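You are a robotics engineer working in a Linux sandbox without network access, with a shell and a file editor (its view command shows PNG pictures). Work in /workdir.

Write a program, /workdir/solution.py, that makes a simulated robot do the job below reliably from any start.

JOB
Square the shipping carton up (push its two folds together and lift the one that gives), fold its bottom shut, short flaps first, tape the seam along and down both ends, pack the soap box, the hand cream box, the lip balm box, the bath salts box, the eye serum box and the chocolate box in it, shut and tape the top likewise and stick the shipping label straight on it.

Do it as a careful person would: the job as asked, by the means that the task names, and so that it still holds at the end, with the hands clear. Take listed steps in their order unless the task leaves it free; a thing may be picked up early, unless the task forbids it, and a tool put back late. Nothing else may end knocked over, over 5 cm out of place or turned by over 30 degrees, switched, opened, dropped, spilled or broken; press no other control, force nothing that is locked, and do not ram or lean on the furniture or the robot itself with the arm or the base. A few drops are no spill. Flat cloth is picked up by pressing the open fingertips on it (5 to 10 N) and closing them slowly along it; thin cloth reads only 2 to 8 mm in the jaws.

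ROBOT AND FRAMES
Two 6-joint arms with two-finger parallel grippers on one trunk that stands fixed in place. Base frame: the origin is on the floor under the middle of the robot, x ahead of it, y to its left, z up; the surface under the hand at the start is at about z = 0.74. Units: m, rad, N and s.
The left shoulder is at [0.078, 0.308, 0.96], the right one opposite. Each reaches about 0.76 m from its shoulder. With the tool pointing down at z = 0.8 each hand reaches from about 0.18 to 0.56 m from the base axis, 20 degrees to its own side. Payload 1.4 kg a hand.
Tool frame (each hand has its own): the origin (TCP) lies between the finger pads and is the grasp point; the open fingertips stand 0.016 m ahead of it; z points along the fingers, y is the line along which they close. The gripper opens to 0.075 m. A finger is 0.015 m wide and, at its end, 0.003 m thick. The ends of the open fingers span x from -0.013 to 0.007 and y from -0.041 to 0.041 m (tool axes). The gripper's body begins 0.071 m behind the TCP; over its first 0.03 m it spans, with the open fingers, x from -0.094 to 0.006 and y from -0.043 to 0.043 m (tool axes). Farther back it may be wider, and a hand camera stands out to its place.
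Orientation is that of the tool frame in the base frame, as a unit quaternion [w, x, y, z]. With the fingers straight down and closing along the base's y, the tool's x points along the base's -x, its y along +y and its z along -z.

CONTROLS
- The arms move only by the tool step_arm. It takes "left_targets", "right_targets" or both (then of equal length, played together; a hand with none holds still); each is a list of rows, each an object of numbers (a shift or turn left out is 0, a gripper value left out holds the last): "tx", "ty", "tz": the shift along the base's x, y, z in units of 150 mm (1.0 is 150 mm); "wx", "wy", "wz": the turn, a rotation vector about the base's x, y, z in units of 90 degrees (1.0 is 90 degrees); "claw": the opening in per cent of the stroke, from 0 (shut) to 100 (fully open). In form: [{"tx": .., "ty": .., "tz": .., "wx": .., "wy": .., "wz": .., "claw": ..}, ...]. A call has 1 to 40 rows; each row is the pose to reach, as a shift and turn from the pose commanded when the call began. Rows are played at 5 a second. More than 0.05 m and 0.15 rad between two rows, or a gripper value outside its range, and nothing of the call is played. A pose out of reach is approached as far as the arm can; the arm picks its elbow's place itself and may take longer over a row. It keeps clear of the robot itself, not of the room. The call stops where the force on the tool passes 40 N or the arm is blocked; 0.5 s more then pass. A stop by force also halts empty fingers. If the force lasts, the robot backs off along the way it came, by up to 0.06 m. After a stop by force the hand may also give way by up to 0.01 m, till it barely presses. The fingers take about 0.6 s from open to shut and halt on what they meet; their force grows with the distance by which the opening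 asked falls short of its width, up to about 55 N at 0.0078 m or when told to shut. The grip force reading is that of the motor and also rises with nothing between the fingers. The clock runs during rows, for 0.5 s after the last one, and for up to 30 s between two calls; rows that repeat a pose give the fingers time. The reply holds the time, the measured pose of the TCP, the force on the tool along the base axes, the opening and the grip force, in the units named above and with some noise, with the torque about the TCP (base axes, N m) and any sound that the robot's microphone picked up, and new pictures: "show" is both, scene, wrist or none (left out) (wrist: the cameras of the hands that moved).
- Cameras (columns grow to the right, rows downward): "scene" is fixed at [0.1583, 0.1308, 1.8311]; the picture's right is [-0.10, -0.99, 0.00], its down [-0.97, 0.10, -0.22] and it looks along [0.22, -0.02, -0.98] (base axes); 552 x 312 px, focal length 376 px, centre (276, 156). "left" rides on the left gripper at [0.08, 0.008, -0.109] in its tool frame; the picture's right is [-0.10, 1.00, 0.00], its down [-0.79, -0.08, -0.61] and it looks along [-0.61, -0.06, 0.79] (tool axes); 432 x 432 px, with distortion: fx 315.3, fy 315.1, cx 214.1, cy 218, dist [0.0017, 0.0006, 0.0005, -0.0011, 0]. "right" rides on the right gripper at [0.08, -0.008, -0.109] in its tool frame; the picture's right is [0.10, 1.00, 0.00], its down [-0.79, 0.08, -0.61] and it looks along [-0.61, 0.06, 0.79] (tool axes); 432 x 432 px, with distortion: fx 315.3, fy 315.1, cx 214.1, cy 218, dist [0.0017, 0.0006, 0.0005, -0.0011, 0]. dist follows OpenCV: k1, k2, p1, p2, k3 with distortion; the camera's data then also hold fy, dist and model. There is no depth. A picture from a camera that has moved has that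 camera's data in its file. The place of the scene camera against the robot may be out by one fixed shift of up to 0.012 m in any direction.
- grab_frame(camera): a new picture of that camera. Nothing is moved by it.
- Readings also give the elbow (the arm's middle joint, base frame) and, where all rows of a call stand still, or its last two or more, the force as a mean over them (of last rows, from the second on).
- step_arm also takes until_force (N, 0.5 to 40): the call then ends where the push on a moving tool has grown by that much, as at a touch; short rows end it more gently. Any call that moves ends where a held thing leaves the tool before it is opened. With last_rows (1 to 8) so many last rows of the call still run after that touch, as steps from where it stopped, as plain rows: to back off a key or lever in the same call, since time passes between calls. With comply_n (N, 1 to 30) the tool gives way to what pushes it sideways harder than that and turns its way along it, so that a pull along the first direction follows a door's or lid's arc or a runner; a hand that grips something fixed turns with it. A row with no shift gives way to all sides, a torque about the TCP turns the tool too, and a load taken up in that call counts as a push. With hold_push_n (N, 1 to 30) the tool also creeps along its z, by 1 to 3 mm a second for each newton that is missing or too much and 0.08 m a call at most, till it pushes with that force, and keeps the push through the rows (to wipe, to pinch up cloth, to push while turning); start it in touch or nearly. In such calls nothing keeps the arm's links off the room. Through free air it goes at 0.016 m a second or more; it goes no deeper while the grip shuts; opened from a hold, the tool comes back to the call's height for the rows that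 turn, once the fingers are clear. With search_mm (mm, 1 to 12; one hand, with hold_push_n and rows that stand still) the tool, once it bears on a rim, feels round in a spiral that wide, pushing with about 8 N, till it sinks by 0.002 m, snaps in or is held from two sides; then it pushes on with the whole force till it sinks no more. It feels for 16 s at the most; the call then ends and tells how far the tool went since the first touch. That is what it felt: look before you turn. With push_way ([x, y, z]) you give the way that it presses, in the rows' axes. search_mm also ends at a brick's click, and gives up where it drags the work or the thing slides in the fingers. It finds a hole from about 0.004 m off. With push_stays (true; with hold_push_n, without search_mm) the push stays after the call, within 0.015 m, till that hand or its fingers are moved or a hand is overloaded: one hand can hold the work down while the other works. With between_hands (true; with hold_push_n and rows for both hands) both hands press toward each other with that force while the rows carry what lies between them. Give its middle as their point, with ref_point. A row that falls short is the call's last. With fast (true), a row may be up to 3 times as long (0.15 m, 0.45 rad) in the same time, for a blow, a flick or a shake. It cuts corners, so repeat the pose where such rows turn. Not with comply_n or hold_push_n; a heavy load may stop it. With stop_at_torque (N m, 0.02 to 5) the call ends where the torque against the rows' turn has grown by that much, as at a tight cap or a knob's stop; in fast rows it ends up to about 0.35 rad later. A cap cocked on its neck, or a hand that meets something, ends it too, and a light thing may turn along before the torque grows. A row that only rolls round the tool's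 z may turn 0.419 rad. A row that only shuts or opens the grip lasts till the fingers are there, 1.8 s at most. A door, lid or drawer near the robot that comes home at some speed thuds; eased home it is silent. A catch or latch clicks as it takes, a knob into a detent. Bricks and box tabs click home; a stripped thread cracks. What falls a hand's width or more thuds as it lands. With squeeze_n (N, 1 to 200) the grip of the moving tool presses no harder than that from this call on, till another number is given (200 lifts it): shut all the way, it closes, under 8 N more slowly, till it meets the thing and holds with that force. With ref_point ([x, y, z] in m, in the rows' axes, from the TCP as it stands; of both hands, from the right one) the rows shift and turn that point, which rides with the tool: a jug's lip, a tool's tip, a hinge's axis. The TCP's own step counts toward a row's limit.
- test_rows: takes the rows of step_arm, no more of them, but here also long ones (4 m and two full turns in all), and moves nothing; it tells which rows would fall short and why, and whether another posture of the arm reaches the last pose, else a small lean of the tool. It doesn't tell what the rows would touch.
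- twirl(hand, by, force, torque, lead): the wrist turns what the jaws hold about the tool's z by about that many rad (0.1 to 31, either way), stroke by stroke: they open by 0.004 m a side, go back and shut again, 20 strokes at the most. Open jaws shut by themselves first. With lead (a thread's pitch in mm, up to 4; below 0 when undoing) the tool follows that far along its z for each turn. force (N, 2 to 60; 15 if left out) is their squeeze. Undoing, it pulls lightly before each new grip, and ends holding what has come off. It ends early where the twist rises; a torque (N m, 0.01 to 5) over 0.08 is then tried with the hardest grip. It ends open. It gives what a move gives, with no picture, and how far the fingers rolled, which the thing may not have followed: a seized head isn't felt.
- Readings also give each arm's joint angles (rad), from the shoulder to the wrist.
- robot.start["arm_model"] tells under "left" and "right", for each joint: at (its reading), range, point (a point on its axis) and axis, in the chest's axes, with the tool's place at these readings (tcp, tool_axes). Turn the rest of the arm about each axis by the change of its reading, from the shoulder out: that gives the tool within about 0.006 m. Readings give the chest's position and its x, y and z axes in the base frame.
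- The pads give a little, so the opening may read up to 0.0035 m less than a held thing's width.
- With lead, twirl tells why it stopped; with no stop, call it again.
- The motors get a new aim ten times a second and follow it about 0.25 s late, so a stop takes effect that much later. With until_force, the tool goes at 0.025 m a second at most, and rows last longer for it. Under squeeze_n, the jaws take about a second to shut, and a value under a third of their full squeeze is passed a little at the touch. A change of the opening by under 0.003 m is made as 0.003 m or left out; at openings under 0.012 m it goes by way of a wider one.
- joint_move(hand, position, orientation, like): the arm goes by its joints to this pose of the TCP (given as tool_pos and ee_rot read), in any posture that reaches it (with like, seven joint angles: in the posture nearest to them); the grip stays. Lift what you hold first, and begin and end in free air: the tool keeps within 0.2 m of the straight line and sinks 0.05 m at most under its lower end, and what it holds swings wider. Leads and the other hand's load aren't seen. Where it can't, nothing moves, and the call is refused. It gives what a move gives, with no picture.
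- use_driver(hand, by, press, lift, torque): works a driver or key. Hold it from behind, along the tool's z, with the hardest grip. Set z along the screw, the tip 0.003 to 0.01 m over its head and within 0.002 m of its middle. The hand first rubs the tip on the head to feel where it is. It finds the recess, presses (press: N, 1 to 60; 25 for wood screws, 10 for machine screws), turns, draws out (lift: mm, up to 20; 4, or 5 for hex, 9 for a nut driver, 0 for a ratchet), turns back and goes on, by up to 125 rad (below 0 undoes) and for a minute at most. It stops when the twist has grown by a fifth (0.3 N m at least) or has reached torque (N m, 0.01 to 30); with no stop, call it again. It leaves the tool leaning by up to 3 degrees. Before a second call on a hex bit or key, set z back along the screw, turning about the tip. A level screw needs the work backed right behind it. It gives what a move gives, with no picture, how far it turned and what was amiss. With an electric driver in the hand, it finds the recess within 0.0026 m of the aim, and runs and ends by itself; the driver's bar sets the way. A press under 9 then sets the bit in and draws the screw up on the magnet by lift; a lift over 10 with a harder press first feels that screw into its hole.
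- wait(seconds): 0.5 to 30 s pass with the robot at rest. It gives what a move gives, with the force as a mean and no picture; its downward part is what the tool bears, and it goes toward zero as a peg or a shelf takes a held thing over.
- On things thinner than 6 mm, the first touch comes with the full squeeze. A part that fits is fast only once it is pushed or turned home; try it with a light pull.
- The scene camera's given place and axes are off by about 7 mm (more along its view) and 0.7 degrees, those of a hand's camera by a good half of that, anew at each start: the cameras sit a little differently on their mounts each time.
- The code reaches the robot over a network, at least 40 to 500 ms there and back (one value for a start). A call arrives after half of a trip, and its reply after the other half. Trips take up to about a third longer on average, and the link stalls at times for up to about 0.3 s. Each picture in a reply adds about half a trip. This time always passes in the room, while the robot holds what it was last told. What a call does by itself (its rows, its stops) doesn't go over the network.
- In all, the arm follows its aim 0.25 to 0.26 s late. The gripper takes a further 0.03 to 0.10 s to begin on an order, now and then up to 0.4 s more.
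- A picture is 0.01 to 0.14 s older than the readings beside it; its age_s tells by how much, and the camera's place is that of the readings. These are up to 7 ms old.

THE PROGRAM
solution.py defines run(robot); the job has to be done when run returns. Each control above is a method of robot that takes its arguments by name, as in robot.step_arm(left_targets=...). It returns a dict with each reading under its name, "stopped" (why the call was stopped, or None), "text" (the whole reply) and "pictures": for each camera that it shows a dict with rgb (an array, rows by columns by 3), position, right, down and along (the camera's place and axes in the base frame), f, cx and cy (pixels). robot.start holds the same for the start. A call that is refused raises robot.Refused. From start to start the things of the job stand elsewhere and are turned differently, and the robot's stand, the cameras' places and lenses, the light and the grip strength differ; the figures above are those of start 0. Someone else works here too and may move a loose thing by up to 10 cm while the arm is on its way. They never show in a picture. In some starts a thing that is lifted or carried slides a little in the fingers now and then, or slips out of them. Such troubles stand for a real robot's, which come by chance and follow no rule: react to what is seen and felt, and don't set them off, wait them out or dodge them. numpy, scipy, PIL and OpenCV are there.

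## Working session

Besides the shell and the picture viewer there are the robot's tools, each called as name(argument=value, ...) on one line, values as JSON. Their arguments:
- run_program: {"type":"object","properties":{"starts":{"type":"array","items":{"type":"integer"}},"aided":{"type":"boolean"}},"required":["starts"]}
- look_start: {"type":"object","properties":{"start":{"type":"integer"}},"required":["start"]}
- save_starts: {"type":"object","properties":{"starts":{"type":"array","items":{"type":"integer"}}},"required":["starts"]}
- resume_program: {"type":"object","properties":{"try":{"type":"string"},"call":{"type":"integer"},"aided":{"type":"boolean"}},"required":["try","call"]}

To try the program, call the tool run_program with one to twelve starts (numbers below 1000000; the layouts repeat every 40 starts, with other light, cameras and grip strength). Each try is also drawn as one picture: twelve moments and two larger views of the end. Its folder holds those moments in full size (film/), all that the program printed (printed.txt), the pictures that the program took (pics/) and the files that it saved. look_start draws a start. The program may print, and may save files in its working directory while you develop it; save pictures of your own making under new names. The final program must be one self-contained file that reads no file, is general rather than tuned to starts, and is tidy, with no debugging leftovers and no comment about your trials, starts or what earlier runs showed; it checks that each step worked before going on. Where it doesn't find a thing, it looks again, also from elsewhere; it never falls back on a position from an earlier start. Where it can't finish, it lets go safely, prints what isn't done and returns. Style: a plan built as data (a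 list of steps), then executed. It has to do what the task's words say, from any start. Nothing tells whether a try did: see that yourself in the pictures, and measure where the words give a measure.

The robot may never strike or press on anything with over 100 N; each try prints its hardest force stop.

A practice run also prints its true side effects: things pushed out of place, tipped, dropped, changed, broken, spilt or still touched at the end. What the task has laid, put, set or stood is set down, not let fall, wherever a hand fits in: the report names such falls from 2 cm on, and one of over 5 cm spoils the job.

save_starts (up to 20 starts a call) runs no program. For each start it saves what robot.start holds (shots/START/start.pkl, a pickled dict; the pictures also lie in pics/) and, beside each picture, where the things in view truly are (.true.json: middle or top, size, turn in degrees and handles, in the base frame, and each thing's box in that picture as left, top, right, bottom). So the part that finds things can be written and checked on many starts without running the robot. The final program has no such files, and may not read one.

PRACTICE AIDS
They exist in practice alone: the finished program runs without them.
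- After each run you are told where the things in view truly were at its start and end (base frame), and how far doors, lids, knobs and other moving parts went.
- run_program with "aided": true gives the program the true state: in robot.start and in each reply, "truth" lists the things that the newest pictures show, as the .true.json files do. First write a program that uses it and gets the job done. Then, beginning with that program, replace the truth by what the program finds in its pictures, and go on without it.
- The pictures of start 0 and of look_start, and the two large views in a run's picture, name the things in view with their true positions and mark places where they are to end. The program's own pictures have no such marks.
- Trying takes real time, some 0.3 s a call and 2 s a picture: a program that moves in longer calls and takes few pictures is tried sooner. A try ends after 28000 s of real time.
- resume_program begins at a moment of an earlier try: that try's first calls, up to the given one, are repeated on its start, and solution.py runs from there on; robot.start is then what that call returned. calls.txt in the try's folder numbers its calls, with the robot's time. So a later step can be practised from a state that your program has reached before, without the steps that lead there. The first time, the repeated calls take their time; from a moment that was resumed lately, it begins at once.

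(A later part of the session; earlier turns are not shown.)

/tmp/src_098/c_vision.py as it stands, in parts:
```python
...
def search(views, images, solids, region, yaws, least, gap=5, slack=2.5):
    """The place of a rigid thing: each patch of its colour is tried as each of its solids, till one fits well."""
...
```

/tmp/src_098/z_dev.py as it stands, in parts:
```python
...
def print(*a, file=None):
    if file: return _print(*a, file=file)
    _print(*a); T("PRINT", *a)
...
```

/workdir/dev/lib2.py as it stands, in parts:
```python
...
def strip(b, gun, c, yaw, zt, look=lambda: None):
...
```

```bash
cd /workdir; cat src/f_fold.py; for s in 41 57; do echo "#### $s"; grep -E "^====|GRASP|TAPE|PRINT" runs/098_start$s/trace.txt | cut -c1-150; done
```

```text
# ---------------------------------------------------------------- making up the carton

FOLD = 0.185
LONG_FLAP_FOLDED = 40


def slant(hand, yaw, pitch, lean, roll=0):
    """Fingers pointing down, but ahead by pitch and towards the other hand by lean."""
    return Rz(yaw) @ Ry(-pitch) @ Rx(-SIDE[hand] * lean) @ Rz(SIDE[hand] * roll) @ DOWN


def both(pose, **extra):
    """A stage in which each hand has the aim pose(hand, side)."""
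    return {hand: pose(hand, SIDE[hand]) for hand in HANDS} | extra


def shut(stage):
    return {hand: stage[hand]._replace(claw=0) for hand in HANDS if hand in stage}


def make_room(job, grip):
    """Nudge aside what lies so near a fold that a slanted finger would land on it."""
    flat, stages = job.flat, [{}, {"step": 0.008}, {"step": 0.006}, {}, {"step": 0.03}]
    things = {"left": [job.boxes[box.name].carry(box_solid(box)) for box in BOXES],
              "right": [job.gun.carry(GUN_ROLL), job.gun.carry(GUN_HANDLE)]}
    for hand, room in (("left", 0.054), ("right", 0.04)):
        side, R = SIDE[hand], slant(hand, flat.yaw, 18, -12)
        lane = flat.carry(block((grip - 0.018, side * FOLD, 0), (grip + 0.03, side * (FOLD + room - 0.003), 0)))
        if min(gap(lane, thing) for thing in things[hand]) < 0:
            for stage, (y, z) in zip(stages, ((-0.008, 0.78), (-0.008, 0.757), (room, 0.755), (0.01, 0.757), (0.01, 0.83))):
                stage[hand] = aim(flat(grip, side * (FOLD + y), z), R)
    if stages[0]:
        job.rig.swing(**{hand: target.shifted(0.07 * UP) for hand, target in shut(stages[0]).items()})
        job.rig.move(*stages, step=0.02)


def folding_spot(job):
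    return job.spot if job.parking else job.spot._replace(y=max(job.spot.y, job.gun.y + 0.215))


def square_up(job):
    """Push the folds together, lift the one that gives, open the sleeve past square and lay it on its long wall."""
    if job.carton:
        look_for_flat(job)
    rig, flat, goal = job.rig, job.flat, Place(0.425, folding_spot(job).y, 0)
    grip = np.clip(0.31 - min(flat(0, FOLD)[0], flat(0, -FOLD)[0]), -0.015, 0.025)
    job.carton = Carton(goal, 0, (0, 0, 0, 0), 1)
    make_room(job, grip)
    start = {"left": slant("left", flat.yaw, 15, 35), "right": slant("right", flat.yaw, 20, 6)}

    def beside(z, **extra):
        return both(lambda hand, side: aim(flat(grip, side * (FOLD + 0.013), z), start[hand]), **extra)

    rig.swing(**shut(beside(0.85)))
    rig.move(beside(0.76, step=0.025), beside(0.73, step=0.005))
    floor = {hand: rig.point(hand)[2] for hand in HANDS}
    if max(floor.values()) > TABLE + 0.01:
        raise Trouble("a finger did not get down to the table")

    def push(force, lift, down, out=0, **extra):
        left = flat(grip, FOLD + 0.002 + out, floor["left"] + lift)
        right = flat(grip, -FOLD - 0.002 - out, floor["right"] + 0.001)
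        way = unit(right - left)
        return {"left": aim(left, start["left"], force * way - down * UP),
                "right": aim(right, start["right"], -force * way - UP), **extra}

    def opened(front, end, force, step=0.015, out=0, up=0):
        """The front wall and the right end wall rise by these angles from the corner that stays on the table."""
        share = ramp(max(front + end, 2 * end), 35, 150)
        corner = Place(*flat(grip, -0.035)[:2], flat.yaw).towards(Place(*goal(grip, -0.112)[:2], 0), share)
        left = corner(0, 0.2215 * cosd(front) + out, floor["left"] + 0.2215 * sind(front) + up)
        right = corner(0, -0.151 * cosd(end) - out, floor["right"] + 0.149 * sind(end) + up / 3)
        way = force * unit(right - left)
        return {"left": aim(left, slant("left", corner.yaw, 15 - 5 * share, 35 + 10 * share), way),
                "right": aim(right, slant("right", corner.yaw, 20 - 10 * share, 6 + 39 * share), -way), "step": step}

    rig.move(push(0, 0.003, 0, 0.011), push(3, 0.002, 0), push(3, 0, 5, hold=2))
    rig.move(push(21, 0, 3, hold=2), push(21, 0.022, 0, step=0.006, hold=2), opened(11, 4, 21, 0.008),
             opened(11, 12, 15, 0.008), opened(10, 25, 11, 0.008), opened(15, 42, 7))
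    rig.move(opened(27, 58, 5), opened(38, 78, 5), opened(42, 93, 6), opened(42, 93, 8))
    rig.wait(10)
    rig.move(opened(42, 93, 5), opened(30, 90, 3), opened(18, 87, 1), opened(7, 86, 0, out=0.006),
             opened(7, 86, 0, out=0.03), opened(7, 86, 0, 0.03, out=0.05, up=0.22))


def is_square(job):
    look_at_carton(job)
    return abs(job.carton.skew) < 20


def flap_pinch(job, place, hand, side, roll, lean, rise=90, bend=None):
    """A pinch on the far or the near long flap, with the carton's open end risen so far from the level."""
    half, skew = (HINGE_BOTTOM_UP + FLAP - TABLE) / 2, job.carton.skew
    body = place.axes @ Ry(rise - 90)
    flap = Ry(-side * job.carton.flaps[side < 0:][2] if bend is None else bend)
    middle = place(z=TABLE + half * sind(rise) + (HALF_WIDTH + CARD_THICKNESS) * cosd(rise))
    hinge = side * (HALF_WIDTH + 0.002) * Rz(skew)[:, 0] + (job.hinge - TABLE - half) * UP
    return aim(middle + body @ (hinge + flap @ V(0, 0, 0.056)), body @ flap @ slant(hand, 0, 0, lean, roll), ref=ZERO)


def backed(target, by, claw=None):
    return target.shifted(-by * target.R[:, 2])._replace(claw=claw)


def carry_by_flap(job, ways, path):
    """Take the pinch that suits the arms best, and follow path(way) with it."""
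    rig = job.rig
    way = max(ways, key=lambda way: min(rig.arms[way[0]].margin(backed(target, 0.02)) for target in path(way)))
    hand, (first, *further) = way[0], path(way)
    rig.swing(**{other: rig.home(other) for other in HANDS} | {hand: backed(first, 0.065, STROKE)})
    rig.go(hand, first, step=0.02)
    rig.move({hand: further[0]._replace(claw=0), "hold": 4})
    if rig.opening(hand) < 0.0008:
        raise Trouble("the flap is not between the fingers")
    rig.go(hand, *further[1:], step=0.015)
    rig.grip(hand, 0.04)
    rig.go(hand, backed(further[-1], 0.07), step=0.02)


def stand_up(job):
    """Pinch the upper bottom flap of the lying sleeve, and tip the sleeve up by it."""
    place, goal = job.carton.place, folding_spot(job)

    def path(way):
        bent = flap_pinch(job, place, *way, 0, 30)
        return [bent.shifted(-0.016 * UP), bent] + [
            flap_pinch(job, place.towards(goal, ramp(rise, 25, 90)), *way, rise, 5).shifted(lift * UP)
            for rise, lift in ((25, 0.02), (40, 0.035), (60, 0.035), (75, 0.03), (90, 0.025), (90, 0.01), (90, 0.001))]

    if job.carton.lying:
        job.guesses = [job.carton._replace(place=goal, lying=0), job.carton]
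        carry_by_flap(job, itertools.product(HANDS, [1], [-90], (25, 35)), path)
    else:
        haul(job, goal)


def is_at(job, goal):
    return job.carton.place.distance(goal) < 0.015 and abs(job.carton.place.yaw - goal.yaw) < 5


def haul(job, goal):
    """Slide the standing carton to the goal by one of its upright long flaps."""
    def path(way):
        return [flap_pinch(job, place.towards(goal, share), *way).shifted(lift * UP)
                for share, lift in ((0, 0), (0, 0), (0.1, 0.003), (0.5, 0.003), (0.9, 0.003), (1, 0))]

    place, sides = job.carton.place, [side for side, lean in zip((1, -1), job.carton.flaps[2:]) if lean < 30]
    if sides and not is_at(job, goal):
        job.guesses = [job.carton._replace(place=goal), job.carton]
        carry_by_flap(job, itertools.product(HANDS, sides, (-90, 90), (5, 25)), path)


def keep_at_spot(job):
    """Haul the carton back if it has got far from where it is worked at."""
    goal = folding_spot(job)
    if job.carton.place.distance(goal) > 0.035 or abs(job.carton.place.yaw - goal.yaw) > 12:
        haul(job, goal)
        look_at_carton(job)


def ready_to_fold(job):
    look_at_carton(job)
    return not job.carton.lying and is_at(job, folding_spot(job))


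def fold_short_flaps(job):
    """Fold both short flaps in well past level and hold them there, so that they stay about level."""
    keep_at_spot(job)
    expect_flaps(job, (85, 85) + job.carton.flaps[2:])
    rig, place = job.rig, job.carton.place

    def pressed(angle, force, out=0, up=0, **extra):
        def pose(hand, side):
            rise, face = V(0, -side * sind(angle), cosd(angle)), V(0, side * cosd(angle), sind(angle))
            point = place(*(V(0, side * HALF_LENGTH, job.hinge + up) + 0.052 * rise + (0.008 + out) * face))
            R = slant(hand, place.yaw, 25 - 0.08 * max(angle, 0), np.interp(angle, (0, 90, 135), (45, 35, 27)))
            return aim(point, R, -force * place.axes @ (face if angle > 0 else V(0, side, 0)))
        return both(pose, **extra)

    if min(job.carton.flaps[:2]) < -15:
        outside = both(lambda hand, side: pressed(-80, 0, 0.015)[hand].shifted(0.03 * side * place.axes[:, 1]))
        rig.swing(**shut(both(lambda hand, side: outside[hand].shifted(0.09 * UP))))
        rig.move(outside | {"step": 0.02}, pressed(-80, 0, 0.015), pressed(-70, 8, hold=2), pressed(-50, 8), pressed(-25, 6))
    else:
        rig.swing(**shut(pressed(0, 0, 0.07, 0.03)))
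        rig.move(pressed(0, 0, 0.02, step=0.03), pressed(0, 0))
    rig.move(*(pressed(angle, 6) for angle in (0, 30, 60, 90, 115, 135)))
    rig.wait(12)
    depth = job.hinge - max(rig.point(hand)[2] for hand in HANDS)
    rig.move(*(pressed(angle, 0) for angle in (110, 80, 50, 20)), pressed(0, 0, 0.05, 0.05), step=0.02)
    look_at_carton(job)
    if depth < 0.03:
        raise Trouble("a short flap did not go far enough down")


def fold_long_flaps(job):
    """Crease the near flap and then the far one; each time the other hand keeps the carton from sliding.

    On its way down a long flap catches on the short flaps' edges, and slides over them under a steady push.
    """
    keep_at_spot(job)
    expect_flaps(job, (85, 85, 50, 50))
    job.bare = set(HANDS)
    rig, place, hinge, more = job.rig, job.carton.place, job.hinge, job.failures

    def flap(hand, angle, force, out, up, aside):
        side = SIDE[hand]
        rise, face = V(-side * sind(angle), 0, cosd(angle)), V(side * cosd(angle), 0, sind(angle))
        point = V(side * HALF_WIDTH, side * aside, hinge + up) + (0.005 + out) * face
        if hand == "left":
            return aim(place(*point + 0.052 * rise), slant(hand, place.yaw, 14 + 60 * aside, 52, -25), -force * place.axes @ face)
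        lever, pitch, lean = (np.interp(angle, (0, 55, 90), values) for values in ((0.057, 0.053, 0.048), (45, 42, 33), (35, 32, 22)))
        return aim(place(*point + lever * rise), slant(hand, place.yaw, pitch, lean, 10), -force * place.axes @ face)

    def flaps(far, near, far_force=0, near_force=0, out=0, up=0, aside=0, **extra):
        return {"left": flap("left", far, far_force, out, up, aside), "right": flap("right", near, near_force, out, up, aside), **extra}

    def wall(across=0, out=0, up=0):
        return aim(place(-HALF_WIDTH - 0.008 - out, 0, hinge + up - 0.02), slant("right", place.yaw, 38, 32, 55),
                   place.axes @ V(across, 0, 0))

    def hooked(angle, force=0, out=0, **extra):
        """The flat of the left fingers lies across the far flap's edge, so that it cannot slip over it."""
        share, rise, face = ramp(angle, 40, 62), Ry(-angle) @ UP, Ry(-max(angle, 48)) @ V(1, 0, 0)
        point = place(*(V(HALF_WIDTH, mix(-0.022, -0.012, share), hinge) + mix(FLAP, 0.057, share) * rise + (0.005 + out) * face))
        R = slant("left", place.yaw, np.interp(angle, (30, 90), (35, 12)), 45, -90)
        return {"left": aim(point, R, -force * place.axes @ face, mix(V(-0.005, -0.01, -0.024), TIP, share)),
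                "right": wall(force * face[0]), **extra}

    def is_past_the_catch():
        return (rig.point("left") - rig.point("right")) @ place.axes[:, 0] < 0.101

    clear = {"left": hooked(0, 0, 0.03)["left"].shifted(V(0, 0.12, 0.04)), "right": wall(0, 0.03, 0.1)}
    if job.carton.flaps[3] < LONG_FLAP_FOLDED:
        rig.swing(**shut(flaps(0, 0, out=0.025, up=0.05, aside=0.17)))
        rig.move(flaps(0, 0, out=0.03, up=0.012, aside=0.12, step=0.03), flaps(0, 0, out=0.03, up=0.012, step=0.025),
                 flaps(0, 0, out=0.005), flaps(3, 3, 5, 5), flaps(15, 18, 7, 7), flaps(20, 30, 7.5, 7.5))
        for force in np.arange(8.5, 13, 0.4):
            rig.move(flaps(20, 42, 7.5, force, hold=4))
            if is_past_the_catch():
                rig.move(flaps(20, 55, 5.5, 10, hold=2), flaps(18, 70, 3.5, 10), flaps(15, 88, 0.5, 11))
                rig.wait(5)
                rig.move(flaps(12, 88), flaps(10, 60), step=0.015)
                break
        rig.move(flaps(0, 35, out=0.02))
    else:
        rig.swing(**shut(clear))
    if job.carton.flaps[2] < LONG_FLAP_FOLDED:
        rig.move(hooked(0, 0, 0.02, right=wall(0, 0.02, 0.05)), {"right": wall(0, 0.015)}, hooked(0), step=0.015)
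        rig.move(hooked(10, 7), hooked(28, 8), hooked(42, 9 + more, hold=10), hooked(52, 11 + more, hold=3),
                 hooked(62, 11 + more, hold=2), hooked(75, 10), hooked(88, 12), may_stop=True)
        rig.wait(5)
        rig.move(hooked(88), hooked(65, right=wall(0, 0.015)), hooked(45, 0, 0.015, right=wall(0, 0.02, 0.03)))
    rig.move(clear, step=0.03)


def long_flaps_folded(job):
    look_at_carton(job)
    return min(job.carton.flaps[2:]) > LONG_FLAP_FOLDED


#### 41
==== 0 calibrate the arms
==== 1 find the things
==== 2 clear the spot to work at
PRINT clear the spot to work at: the eye serum box is not between the fingers
==== None withdraw
==== 2 clear the spot to work at
    GRASP left [1.2 5.4 1.8] 
==== 3 square the carton up
==== 4 stand it bottom up
==== 5 fold the short bottom flaps
==== 6 fold the long bottom flaps
==== 7 set the carton right
==== 8 tape the bottom from one end
    GRASP right [1.5 3.6 0.7] true [ 62. -15.  11.] seen [ 61. -18.   5.]
==== 9 turn the carton round
    GRASP right [0.1 2.8 1. ] true [ 62. -14.  11.] seen [ 60. -18.   6.]
    GRASP right [0.6 3.  0.8] true [ 63. -14.  12.] seen [ 59. -18.   5.]
    GRASP right [0.2 3.8 1.2] true [ 62. -14.  12.] seen [ 59. -18.   5.]
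    GRASP right [1.7 3.4 1.3] true [ 61. -14.  12.] seen [ 58. -18.   5.]
    GRASP right [0. 0. 0.] true [ 62. -15.  12.] seen [ 59. -18.   4.] GUARD
    GRASP right [1.1 3.9 1.4] true [ 61. -14.  12.] seen [ 58. -18.   5.]
    GRASP right [0.3 3.4 1.5] true [ 62. -14.  12.] seen [ 59. -18.   6.]
PRINT turn the carton round: the carton does not come to the spot
==== None withdraw
==== 9 turn the carton round
==== 10 tape the bottom from the other end
    GRASP right [0.9 2.9 1.8] true [ 61. -14.  12.] seen [ 58. -18.   6.]
==== 11 lay the gun down and inspect the bottom tape
    TAPE [2.14 2.12 2.14]
    TAPE [2.31 2.37 2.39 2.49 2.47 2.41 2.33]
    TAPE [2.   2.09 1.98]
    TAPE [2.31 2.28 2.23 0.39 0.31 0.29 0.35]
    TAPE [2.13 2.08 2.15]
    TAPE [2.57 2.54 2.6  2.54 2.6  2.49 2.45]
    TAPE [2.04 2.03 2.06]
    TAPE [2.57 2.47 2.57 2.46 1.32 1.47 1.66]
==== 12 turn the carton over
==== 13 spread the short top flaps
==== 14 pack the soap box
    GRASP left [1.1 4.2 3.4] 
    GRASP left [1.6 4.8 3.7] 
==== 15 pack the hand cream box
    GRASP left [ 3.4  7.4 15.8] 
    GRASP left [0.8 3.8 1.6] 
PRINT pack the hand cream box: that did not work
==== None withdraw
==== 15 pack the hand cream box
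PRINT pack the hand cream box: the hand cream box does not lie flat
==== None withdraw
==== 15 pack the hand cream box
PRINT pack the hand cream box: the hand cream box does not lie flat
==== None withdraw
==== 15 pack the hand cream box
PRINT pack the hand cream box: the hand cream box does not lie flat
==== None withdraw
PRINT FAILED pack the hand cream box
==== None let go
#### 57
==== 0 calibrate the arms
==== 1 find the things
==== 2 clear the spot to work at
    GRASP left [1.2 0.7 0.4] 
    GRASP left [0.  0.8 0.8] 
PRINT clear the spot to work at: the eye serum box is not between the fingers
==== None withdraw
==== 2 clear the spot to work at
    GRASP left [0.7 1.9 1.8] 
==== 3 square the carton up
==== 4 stand it bottom up
==== 5 fold the short bottom flaps
==== 6 fold the long bottom flaps
==== 7 set the carton right
    GRASP right [5.3 3.2 0.1] true [ 61. -18.   5.] seen [ 65. -18.   4.]
==== 8 tape the bottom from one end
    GRASP right [3.2 3.4 0.4] true [ 60. -17.   5.] seen [ 63. -18.   5.]
==== 9 turn the carton round
    GRASP right [5.1 3.1 0.3] true [ 61. -18.   6.] seen [ 65. -18.   5.]
    GRASP right [5.3 3.2 0.3] true [ 62. -18.   6.] seen [ 65. -18.   5.]
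    GRASP right [3.8 3.8 0.7] true [ 60. -17.   5.] seen [ 63. -18.   4.]
    GRASP right [5.1 3.4 0.7] true [ 61. -17.   5.] seen [ 65. -18.   5.]
    GRASP right [4.7 3.2 0.4] true [ 61. -17.   6.] seen [ 64. -18.   5.]
    GRASP right [4.3 1.9 0.6] true [ 61. -17.   6.] seen [ 64. -18.   6.]
    GRASP right [5.8 3.2 0.7] true [ 61. -17.   6.] seen [ 65. -18.   5.]
PRINT turn the carton round: the carton does not come to the spot
==== None withdraw
==== 9 turn the carton round
    GRASP right [6.1 2.4 0.8] true [ 61. -18.   6.] seen [ 66. -18.   6.]
    GRASP right [3.8 1.9 0.6] true [ 61. -17.   7.] seen [ 63. -18.   6.]
    GRASP right [5.7 2.  1. ] true [ 61. -17.   7.] seen [ 65. -18.   6.]
    GRASP right [4.3 3.  0.9] true [ 61. -18.   7.] seen [ 64. -18.   5.]
    GRASP right [3.9 2.3 0.9] true [ 61. -17.   7.] seen [ 63. -18.   6.]
    GRASP right [4.2 2.  0.9] true [ 61. -17.   7.] seen [ 64. -18.   6.]
    GRASP right [4.2 2.2 1. ] true [ 62. -17.   7.] seen [ 64. -18.   6.]
PRINT turn the carton round: the carton does not come to the spot
==== None withdraw
==== 9 turn the carton round
    GRASP right [5.  2.2 1.1] true [ 62. -18.   7.] seen [ 64. -18.   6.]
    GRASP right [4.9 1.6 1.1] true [ 61. -18.   7.] seen [ 64. -18.   7.]
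    GRASP right [3.3 2.2 1. ] true [ 61. -17.   8.] seen [ 63. -18.   6.]
    GRASP right [4.6 0.8 1.1] true [ 61. -17.   7.] seen [ 64. -18.   8.]
    GRASP right [4.2 1.6 1. ] true [ 61. -17.   7.] seen [ 64. -18.   7.]
    GRASP right [3.2 2.1 0.7] true [ 61. -17.   8.] seen [ 63. -18.   6.]
    GRASP right [5.2 1.1 0.7] true [ 61. -17.   8.] seen [ 65. -18.   7.]
PRINT turn the carton round: the carton does not come to the spot
==== None withdraw
==== 9 turn the carton round
    GRASP right [4.1 2.  1.1] true [ 61. -18.   8.] seen [ 64. -18.   7.]
    GRASP right [4.7 0.7 0.9] true [ 61. -17.   8.] seen [ 64. -18.   8.]
    GRASP right [4.3 0.3 0.9] true [ 61. -17.   9.] seen [ 64. -18.   8.]
    GRASP right [5.6 0.4 0.8] true [ 62. -17.   9.] seen [ 65. -18.   8.]
    GRASP right [5.  0.5 0.4] true [ 61. -17.   8.] seen [ 65. -18.   7.]
    GRASP right [4.8 0.5 0.9] true [ 60. -17.   8.] seen [ 64. -18.   8.]
    GRASP right [6.8 0.9 0.6] true [ 62. -17.  10.] seen [ 66. -18.   9.]
PRINT turn the carton round: the carton does not come to the spot
==== None withdraw
PRINT FAILED turn the carton round
==== None let go
```

```bash
cd /workdir; cat > dev/pres.py <<'E'
"""truth of the carton at each look of present_bare_end, with the last fit"""
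import sys,re
for s in sys.argv[1:]:
    print('##',s); on=False; last=None; fit=None
    for l in open(f'/workdir/runs/{s}/trace.txt'):
        if l.startswith('===='):
            on='turn the carton round' in l or 'set the carton' in l
            if on: print(l.strip())
        m=re.search(r'C\[([-\d., ]+)\] y([-\d.]+)',l)
        if m and on:
            cur=(m.group(1).rsplit(',',1)[0],m.group(2))
            if cur!=last: print('  ',l.split()[0],cur,end=''); last=cur; pend=True
        if on and l.startswith('    fit') and len(l.split(']')[0].split())>7 and 'pend' in dir() and pend: print(' ',re.sub(' +',' ',l.strip())[:34]); pend=False
    print()
E
python3 dev/pres.py 098_start57 098_start45 098_start41 098_start55 098_start46| cut -c1-150 | head -150
```

```text
## 098_start57
==== 7 set the carton right
   [128] ('0.346, 0.024', '-63')   [153] ('0.324, 0.025', '-75')  fit [ 0.399 0.044 15.481 -2.916 79
==== 9 turn the carton round
   [179] ('0.36, 0.011', '-53')  fit [ 0.425 0.056 36.652 -3.039 90
   [188] ('0.481, -0.016', '17')  fit [ 0.459 0.079 -16.574 -4.266 9
   [197] ('0.465, -0.015', '22')  fit [ 0.439 0.06 -68.167 -1.96 88.
   [206] ('0.462, -0.014', '23')  fit [ 0.435 0.06 -67.943 -2.059 87
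   [215] ('0.462, -0.015', '21')  fit [ 0.438 0.06 -69.305 -2.085 85
   [224] ('0.461, -0.016', '22')  fit [ 0.436 0.058 -68.913 -2.161 8
   [235] ('0.525, 0.039', '93')  fit [ 0.448 0.041 3.028 -3.437 84.
==== 9 turn the carton round
   [251] ('0.509, 0.041', '93')  fit [ 0.432 0.043 2.986 -3.336 84.
   [260] ('0.507, 0.042', '92')  fit [ 0.43 0.045 2.369 -3.146 84.5
   [269] ('0.507, 0.043', '94')  fit [ 0.43 0.043 3.797 -2.3 84.506
   [278] ('0.505, 0.044', '92')  fit [ 0.428 0.046 2.197 -3.112 84.
   [287] ('0.502, 0.044', '93')  fit [ 0.426 0.045 2.639 -3.104 84.
   [296] ('0.504, 0.043', '93')  fit [ 0.428 0.044 3.219 -2.863 84.
   [305] ('0.504, 0.044', '92')  fit [ 0.429 0.047 2.212 -3.136 84.
==== 9 turn the carton round
   [321] ('0.502, 0.045', '93')  fit [ 0.426 0.047 2.493 -3.514 84.
   [330] ('0.505, 0.041', '94')  fit [ 0.43 0.04 3.519 -2.826 84.50
   [339] ('0.504, 0.044', '93')  fit [ 0.427 0.045 3.368 -4.095 84.
   [348] ('0.504, 0.041', '94')  fit [ 0.428 0.041 3.644 -3.26 84.5
   [357] ('0.506, 0.042', '93')  fit [ 0.429 0.044 2.859 -3.102 84.
   [366] ('0.507, 0.04', '93')  fit [ 0.432 0.04 2.803 -2.998 84.5
   [375] ('0.504, 0.041', '94')  fit [ 0.428 0.042 3.628 -3.061 84.
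==== 9 turn the carton round
   [391] ('0.506, 0.04', '93')  fit [ 0.43 0.041 2.67 -3.039 84.50
   [400] ('0.507, 0.04', '93')  fit [ 0.43 0.04 2.671 -2.881 84.50
   [409] ('0.506, 0.039', '93')  fit [ 0.429 0.041 2.314 -3.015 84.
   [418] ('0.506, 0.041', '92')  fit [ 0.43 0.042 2.314 -2.82 84.50
   [427] ('0.506, 0.04', '92')  fit [ 0.43 0.043 2.107 -3.118 84.5
   [436] ('0.506, 0.04', '93')  fit [ 0.431 0.04 2.68 -3.014 84.50
   [445] ('0.507, 0.041', '92')  fit [ 0.43 0.045 1.627 -3.238 84.5

## 098_start45
==== 7 set the carton right
   [75] ('0.345, 0.067', '-62')   [101] ('0.323, 0.064', '-73')  fit [ 0.395 0.085 17.394 -2.742 80
   [110] ('0.32, 0.067', '-73')  fit [ 0.393 0.089 17.358 -2.901 80
   [119] ('0.319, 0.057', '-72')  fit [ 0.391 0.082 18.284 -0.564 75
   [128] ('0.314, 0.047', '-67')  fit [ 0.384 0.078 23.272 -2.193 79
   [137] ('0.315, 0.051', '-70')  fit [ 0.386 0.079 20.171 -1.288 76
   [146] ('0.316, 0.06', '-71')  fit [ 0.387 0.084 18.988 -3.043 79
   [155] ('0.322, 0.065', '-73')  fit [ 0.394 0.087 17.73 -2.477 80.
==== 7 set the carton right
   [171] ('0.319, 0.036', '-74')  fit [ 0.392 0.055 16.438 -2.605 80
   [180] ('0.322, 0.055', '-71')  fit [ 0.393 0.081 18.751 -1.626 77
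   [189] ('0.314, 0.05', '-68')  fit [ 0.385 0.079 22.129 -2.739 78
   [198] ('0.321, 0.055', '-73')  fit [ 0.393 0.077 17.427 -1.882 78
   [207] ('0.314, 0.05', '-68')  fit [ 0.384 0.079 22.636 -2.49 78.
   [216] ('0.319, 0.054', '-70')  fit [ 0.389 0.082 20.184 -1.312 73
   [225] ('0.314, 0.051', '-68')  fit [ 0.386 0.079 21.958 -3.067 77
==== 7 set the carton right
   [241] ('0.32, 0.053', '-69')  fit [ 0.39 0.082 21.031 -1.742 76.
   [250] ('0.317, 0.051', '-69')  fit [ 0.387 0.08 21.75 -2.411 77.8
   [259] ('0.319, 0.053', '-71')  fit [ 0.389 0.082 19.57 -0.707 75.
   [268] ('0.316, 0.053', '-69')  fit [ 0.386 0.081 20.753 -1.322 75
   [277] ('0.316, 0.052', '-70')  fit [ 0.386 0.08 19.994 -0.952 73.
   [286] ('0.311, 0.047', '-68')  fit [ 0.381 0.074 21.814 -2.655 77
   [295] ('0.333, 0.079', '-73')  fit [ 0.404 0.101 17.218 -3.162 77
==== 7 set the carton right
==== 9 turn the carton round
   [323] ('0.331, 0.078', '-73')   [328] ('0.358, 0.028', '-45')  fit [ 0.412 0.082 44.675 -2.595 90
   [337] ('0.478, 0.031', '31')  fit [ 0.44 0.101 -59.049 -1.997 88
   [346] ('0.493, 0.099', '107')  fit [ 0.417 0.081 17.997 -3.099 88

## 098_start41
==== 7 set the carton right
==== 9 turn the carton round
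   [140] ('0.342, 0.027', '-66')   [145] ('0.363, -0.005', '-49')  fit [ 0.422 0.044 40.12 0.547 90. 
   [154] ('0.48, -0.018', '22')  fit [ 0.433 0.081 -26.125 0.361 90
   [163] ('0.471, -0.007', '21')  fit [ 0.437 0.091 -33.333 2.675 90
   [172] ('0.472, -0.009', '21')  fit [ 0.44 0.087 -33.936 3.245 89.
   [181] ('0.476, -0.018', '24')  fit [ 0.448 0.056 -63.54 5.239 88.
   [190] ('0.545, 0.019', '49')  fit [ 0.488 0.068 -45.386 2.745 89
   [199] ('0.496, 0.053', '101')  fit [ 0.419 0.038 12.872 -0.64 89.
==== 9 turn the carton round

## 098_start55
==== 7 set the carton right
   [135] ('0.347, 0.022', '-62')   [160] ('0.334, 0.033', '-80')  fit [ 0.409 0.043 10.532 -3.536 80
==== 9 turn the carton round
   [187] ('0.359, 0.012', '-48')  fit [ 0.42 0.06 41.738 -2.907 90. 
   [196] ('0.487, -0.01', '16')  fit [ 0.469 0.064 -73.701 -1.763 8
   [205] ('0.47, -0.004', '24')  fit [ 0.442 0.068 -65.928 -2.313 8
   [231] ('0.463, -0.016', '22')  fit [ 0.438 0.056 -68.359 -2.248 8
   [240] ('0.461, -0.01', '24')  fit [ 0.431 0.061 -66.498 -2.401 8
   [251] ('0.527, 0.047', '94')  fit [ 0.451 0.045 4.131 -2.452 86.
   [260] ('0.504, 0.048', '94')  fit [ 0.427 0.046 3.749 -3.783 86.
==== 9 turn the carton round
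   [276] ('0.504, 0.049', '93')  fit [ 0.428 0.047 3.089 -2.95 86.8
   [285] ('0.502, 0.049', '94')  fit [ 0.426 0.047 3.606 -3.718 86.
==== 9 turn the carton round
   [302] ('0.502, 0.049', '93')==== 9 turn the carton round

## 098_start46
==== 7 set the carton right
==== 9 turn the carton round
   [111] ('0.345, 0.081', '-64')   [116] ('0.365, 0.038', '-45')  fit [ 0.42 0.094 44.595 -2.287 90.
   [125] ('0.486, 0.045', '22')  fit [ 0.46 0.12 -68.439 -1.28 87.8
   [134] ('0.471, 0.047', '27')  fit [ 0.439 0.121 -63.333 -1.835 8
   [143] ('0.522, 0.094', '92')  fit [ 0.444 0.096 1.971 -2.43 84.9
   [152] ('0.509, 0.095', '93')  fit [ 0.433 0.095 2.464 -2.452 84.
   [161] ('0.489, 0.108', '101')  fit [ 0.413 0.099 11.513 -2.643 84
```

```bash
cd /workdir; awk '/^\[17[0-9]\]/,/^\[207\]/' runs/098_start57/trace.txt | cut -c1-190 | head -60; cat dev/build.py dev/s.sh dev/w.sh
```

```text
[170] left t=416 C[0.324, 0.023, 0.864] y-74 t90 soap[0.493, 0.429, 0.754] y-90.0 t90 in[0.398, 0.044, 0.906] hand[0.386, 0.358, 0.755] y-70.0 t90 lip[0.388, 0.43, 0.752] y-70.0 t90 bath[0.5
[171] t=419 | l [0.343 0.192 1.079] e[-1  0 -0] r1 F[-3  1 -3] op75 
[172] left t=419 C[0.324, 0.023, 0.864] y-74 t90 soap[0.493, 0.429, 0.754] y-90.0 t90 in[0.398, 0.044, 0.906] hand[0.386, 0.358, 0.755] y-70.0 t90 lip[0.388, 0.43, 0.752] y-70.0 t90 bath[0.5
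    fit [ 0.4    0.042 15.719 -3.202 90.    89.486 92.314 91.982] share 0.94 n 326
    fit [ 0.4    0.042 15.737 -3.217 90.    89.598 91.999 56.176] share 0.91 n 318
    fit [ 0.399  0.042 15.669 -3.112 90.    89.727 60.962 90.69 ] share 0.86 n 314
    fit [ 0.399  0.043 15.715 -3.2   90.    89.986 60.473 56.306] share 0.83 n 293
==== 9 turn the carton round
[173] t=424 | l [ 0.358 -0.084  1.184] e[ 3 -1 -1] r1 F[ 1 -2  1] op75 
[174] left t=424 soap[0.493, 0.429, 0.754] y-90.0 t90 hand[0.386, 0.358, 0.755] y-70.0 t90 lip[0.388, 0.43, 0.752] y-70.0 t90 bath[0.502, 0.301, 0.756] y-65.0 t90 eye[0.404, 0.294, 0.756] y-
    fit [-0.005  0.003  0.324] share 0.72 n 55
    GRASP right [5.1 3.1 0.3] true [ 61. -18.   6.] seen [ 65. -18.   5.]
[175] t=432 | l [0.355 0.206 0.956] e[ 1 -1  0] r1 F[0 0 0] op0 | r [ 0.446 -0.123  0.957] e[ 1 -1  1] r1 F[ 1  1 -4] op22 
[176] t=437 | l [0.299 0.137 0.953] e[ 0  0 -3] r0 F[ 0 -0 -0] op0 | r [ 0.525 -0.068  0.96 ] e[-1 -1  4] r1 F[-3 -1 -5] op22 
[177] t=443 | r [ 0.461 -0.227  0.95 ] e[1 0 0] r0 F[-0 -0 -5] op22 
[178] t=450 | l [0.265 0.153 1.103] e[ 0 -0 -1] r0 F[ 1 -1  0] op74 
[179] left t=450 C[0.36, 0.011, 0.864] y-53 t90 soap[0.493, 0.429, 0.754] y-90.0 t90 in[0.422, 0.057, 0.906] hand[0.386, 0.358, 0.755] y-70.0 t90 lip[0.388, 0.43, 0.752] y-70.0 t90 bath[0.50
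[180] t=452 | l [0.357 0.183 1.079] e[ 0  1 -0] r1 F[-3  0 -3] op74 
[181] left t=452 C[0.36, 0.011, 0.864] y-53 t90 soap[0.493, 0.429, 0.754] y-90.0 t90 in[0.422, 0.057, 0.906] hand[0.386, 0.358, 0.755] y-70.0 t90 lip[0.388, 0.43, 0.752] y-70.0 t90 bath[0.50
    fit [ 0.425  0.056 36.652 -3.039 90.    88.619 92.258 89.996] share 0.90 n 293
    fit [ 0.425  0.056 36.677 -2.812 90.    89.301 85.202 89.986] share 0.93 n 285
[182] t=457 | l [ 0.357 -0.083  1.186] e[ 1  1 -2] r1 F[ 2 -3  2] op74 
[183] left t=457 soap[0.493, 0.429, 0.754] y-90.0 t90 in[0.422, 0.057, 0.906] hand[0.386, 0.358, 0.755] y-70.0 t90 lip[0.388, 0.43, 0.752] y-70.0 t90 bath[0.502, 0.301, 0.756] y-65.0 t90 eye
    fit [-0.005  0.003  0.33 ] share 0.74 n 54
    GRASP right [5.3 3.2 0.3] true [ 62. -18.   6.] seen [ 65. -18.   5.]
[184] t=465 | l [0.535 0.136 0.957] e[ 0 -1  1] r3 F[-6 -1 -2] op0 GIVE3 | r [ 0.313 -0.027  0.957] e[-0  0  1] r13 F[-0 -0 -4] op22 GIVE12 
[185] t=471 | l [0.327 0.113 0.953] e[ 1  0 -3] r0 F[-1 -1 -1] op0 | r [ 0.5   -0.042  0.958] e[0 2 2] r1 F[-4 -4 -6] op22 GIVE10 
[186] t=477 | r [ 0.461 -0.215  0.951] e[ 1 -0  1] r0 F[ 2  2 -2] op22 
[187] t=484 | l [0.266 0.154 1.102] e[ 1  0 -2] r0 F[ 1  2 -2] op75 
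[188] left t=484 C[0.481, -0.016, 0.864] y17 t90 soap[0.493, 0.429, 0.754] y-90.0 t90 in[0.458, 0.057, 0.906] hand[0.386, 0.358, 0.755] y-70.0 t90 lip[0.388, 0.43, 0.752] y-70.0 t90 bath[0.5
[189] t=487 | l [0.357 0.183 1.079] e[ 0  0 -0] r1 F[-2  0 -2] op75 
[190] left t=487 C[0.481, -0.016, 0.864] y17 t90 soap[0.493, 0.429, 0.754] y-90.0 t90 in[0.458, 0.057, 0.906] hand[0.386, 0.358, 0.755] y-70.0 t90 lip[0.388, 0.43, 0.752] y-70.0 t90 bath[0.5
    fit [  0.459   0.079 -16.574  -4.266  90.     86.48   94.232  89.697] share 0.40 n 141
    fit [ 0.44   0.084 22.643 -5.406 90.    89.482 95.531 88.367] share 0.45 n 140
    fit [  0.459   0.09  -26.027  -3.8    90.     86.589  91.147  90.189] share 0.35 n 114
    fit [  0.462   0.06  106.958  -2.144  89.65   88.104  90.653  87.239] share 0.89 n 311
[191] t=492 | l [ 0.357 -0.072  1.187] e[ 2 -0 -1] r0 F[ 1 -0  1] op75 
[192] left t=492 soap[0.493, 0.429, 0.754] y-90.0 t90 in[0.458, 0.057, 0.906] hand[0.386, 0.358, 0.755] y-70.0 t90 lip[0.388, 0.43, 0.752] y-70.0 t90 bath[0.502, 0.301, 0.756] y-65.0 t90 eye
    fit [-0.004  0.004  0.666] share 0.73 n 54
    GRASP right [3.8 3.8 0.7] true [ 60. -17.   5.] seen [ 63. -18.   4.]
[193] t=498 | l [0.421 0.191 0.956] e[-0  0 -0] r1 F[-1  0 -1] op0 | r [ 0.508 -0.064  0.957] e[7 5 1] r4 F[-4 -3 -6] op22 GIVE2 
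[194] t=504 | l [0.328 0.113 0.952] e[ 2  0 -4] r0 F[-0 -1 -2] op0 | r [ 0.502 -0.044  0.959] e[ 2 -0  3] r1 F[ 0  0 -4] op22 
[195] t=510 | r [ 0.461 -0.21   0.951] e[ 1 -0  1] r1 F[ 3  1 -2] op22 
[196] t=517 | l [0.266 0.153 1.101] e[ 1 -1 -3] r0 F[-0  0 -1] op75 
[197] left t=517 C[0.465, -0.015, 0.864] y22 t90 soap[0.493, 0.429, 0.754] y-90.0 t90 in[0.435, 0.056, 0.906] hand[0.386, 0.358, 0.755] y-70.0 t90 lip[0.388, 0.43, 0.752] y-70.0 t90 bath[0.5
[198] t=520 | l [0.356 0.183 1.079] e[-1  0  0] r1 F[-1  0 -0] op75 
[199] left t=520 C[0.465, -0.015, 0.864] y22 t90 soap[0.493, 0.429, 0.754] y-90.0 t90 in[0.435, 0.056, 0.906] hand[0.386, 0.358, 0.755] y-70.0 t90 lip[0.388, 0.43, 0.752] y-70.0 t90 bath[0.5
    fit [  0.439   0.06  -68.167  -1.96   88.17   86.02   89.358  87.597] share 0.94 n 322
    fit [  0.439   0.06  -68.147  -1.989  88.13   85.838  83.772  87.638] share 0.94 n 333
[200] t=524 | l [ 0.358 -0.068  1.186] e[ 2 -1 -1] r1 F[-0 -1  0] op75 
[201] left t=524 soap[0.493, 0.429, 0.754] y-90.0 t90 in[0.435, 0.056, 0.906] hand[0.386, 0.358, 0.755] y-70.0 t90 lip[0.388, 0.43, 0.752] y-70.0 t90 bath[0.502, 0.301, 0.756] y-65.0 t90 eye
    fit [-0.005  0.003  0.73 ] share 0.74 n 55
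    GRASP right [5.1 3.4 0.7] true [ 61. -17.   5.] seen [ 65. -18.   5.]
[202] t=531 | l [0.39  0.187 0.956] e[2 0 0] r1 F[-0 -0 -1] op0 | r [ 0.494 -0.065  0.958] e[5 1 2] r2 F[-1 -2 -6] op22 
[203] t=536 | l [0.326 0.115 0.953] e[ 0  2 -3] r0 F[ 1 -1 -1] op0 | r [ 0.5   -0.045  0.958] e[-0 -1  2] r1 F[-4 -4 -6] op22 
[204] t=542 | r [ 0.461 -0.209  0.951] e[1 1 1] r0 F[-0  1 -4] op22 
[205] t=549 | l [0.267 0.153 1.101] e[ 2  0 -3] r0 F[-0 -0  1] op75 
[206] left t=549 C[0.462, -0.014, 0.864] y23 t90 soap[0.493, 0.429, 0.754] y-90.0 t90 in[0.433, 0.057, 0.906] hand[0.386, 0.358, 0.755] y-70.0 t90 lip[0.388, 0.43, 0.752] y-70.0 t90 bath[0.5
[207] t=552 | l [0.357 0.183 1.079] e[ 0  0 -1] r1 F[-2 -0 -1] op75 
"""build.py [final] [stop=N] [watch=a,b] [split=k] [show=box,gun] [tries=n] [from=RUN_START:STEP ...] [extra=file]"""
import sys,glob,py_compile
src=''.join(open(f).read() for f in sorted(glob.glob('/workdir/src/[a-y]_*.py')))
if 'final' not in sys.argv:
    D={'states':{}}; extra=''
    for a in sys.argv[1:]:
        k,v=a.split('=')
        if k=='from':
            run,step=v.split(':'); r,_,st=run.partition('_'); d=glob.glob(f'/workdir/runs/{int(r):03d}_start{st or "*"}')[0]; n,t,b=open(f'{d}/state_{step}.txt').read().split(); D['states'][float(t)]=b; print('resume',d.split('/')[-1],'call',n)
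        elif k=='watch': D[k]=[int(x) for x in v.split(',')]
        elif k=='show': D[k]=v.split(',')
        elif k=='extra': extra+=open(v).read()
        elif k=='tries': extra+=f'\nTRIES = {v}\n'
        else: D[k]=int(v)
    src+=f'\nDEV = {D!r}\n'+open('/workdir/src/z_dev.py').read()+extra
open('/workdir/solution.py','w').write(src); py_compile.compile('/workdir/solution.py',doraise=True); print(len(src.split('\n')),'lines')
#!/bin/bash
# s.sh RUN_START FROMSTEP [count]: compact trace from a step on
r=${1%_*}; st=${1#*_}; d=/workdir/runs/$(printf %03d $r)_start$st
sed 's/label\[[^]]*\] y[-0-9.]* t0//; s/feeder\[[^]]*\] y[-0-9.]* t0//; s/ in\[[^]]*\]//; s/ [BLR]w[89][0-9.]*//g; s/ op0//g; s/ op75//g; s/ r[01] / /g; s/  */ /g; s/\[ /[/g; s/ \]/]/g' $d/trace.txt | ( [ -z "$B" ] && sed 's/ [FLRB]b[-0-9.]*//g' || sed 's/ [FLRB]t[-0-9.]*//g' ) | ( [ -z "$X" ] && sed -E 's/ (soap|hand|lip|bath|eye|chocolate)\[[^]]*\] y[-0-9.]* t[0-9]*//g' || cat ) | ( [ -z "$F" ] && grep -v "^ fit" || cat ) | awk -v k="$2" '$1=="====" && $2==k {on=1} on' | cut -c1-${W:-190} | tail -n +${4:-1} | head -${3:-40}
#!/bin/bash
# w.sh RUN_START [skip] [count]: moves joined with the truth that follows them
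r=${1%_*}; st=${1#*_}; d=/workdir/runs/$(printf %03d $r)_start$st
sed 's/label\[[^]]*\] y[-0-9.]* t0//; s/ in\[[^]]*\]//; s/ [BLR]w[89][0-9.]*//g; s/ op0//g; s/ op75//g; s/ r[01] / /g; s/  */ /g; s/\[ /[/g; s/ \]/]/g; s/ t90//' $d/trace.txt | ( [ -z "$B" ] && sed 's/ [FLRB]b[-0-9.]*//g' || sed 's/ [FLRB]t[-0-9.]*//g' ) | grep -v "^ fit" | awk '/ scene t=/{ $1="";$2="";$3=""; printf " ||%s", $0; next} {printf "\n%s", $0}' | sed 's/  */ /g' | cut -c1-${W:-210} | tail -n +${2:-1} | head -${3:-40}
```

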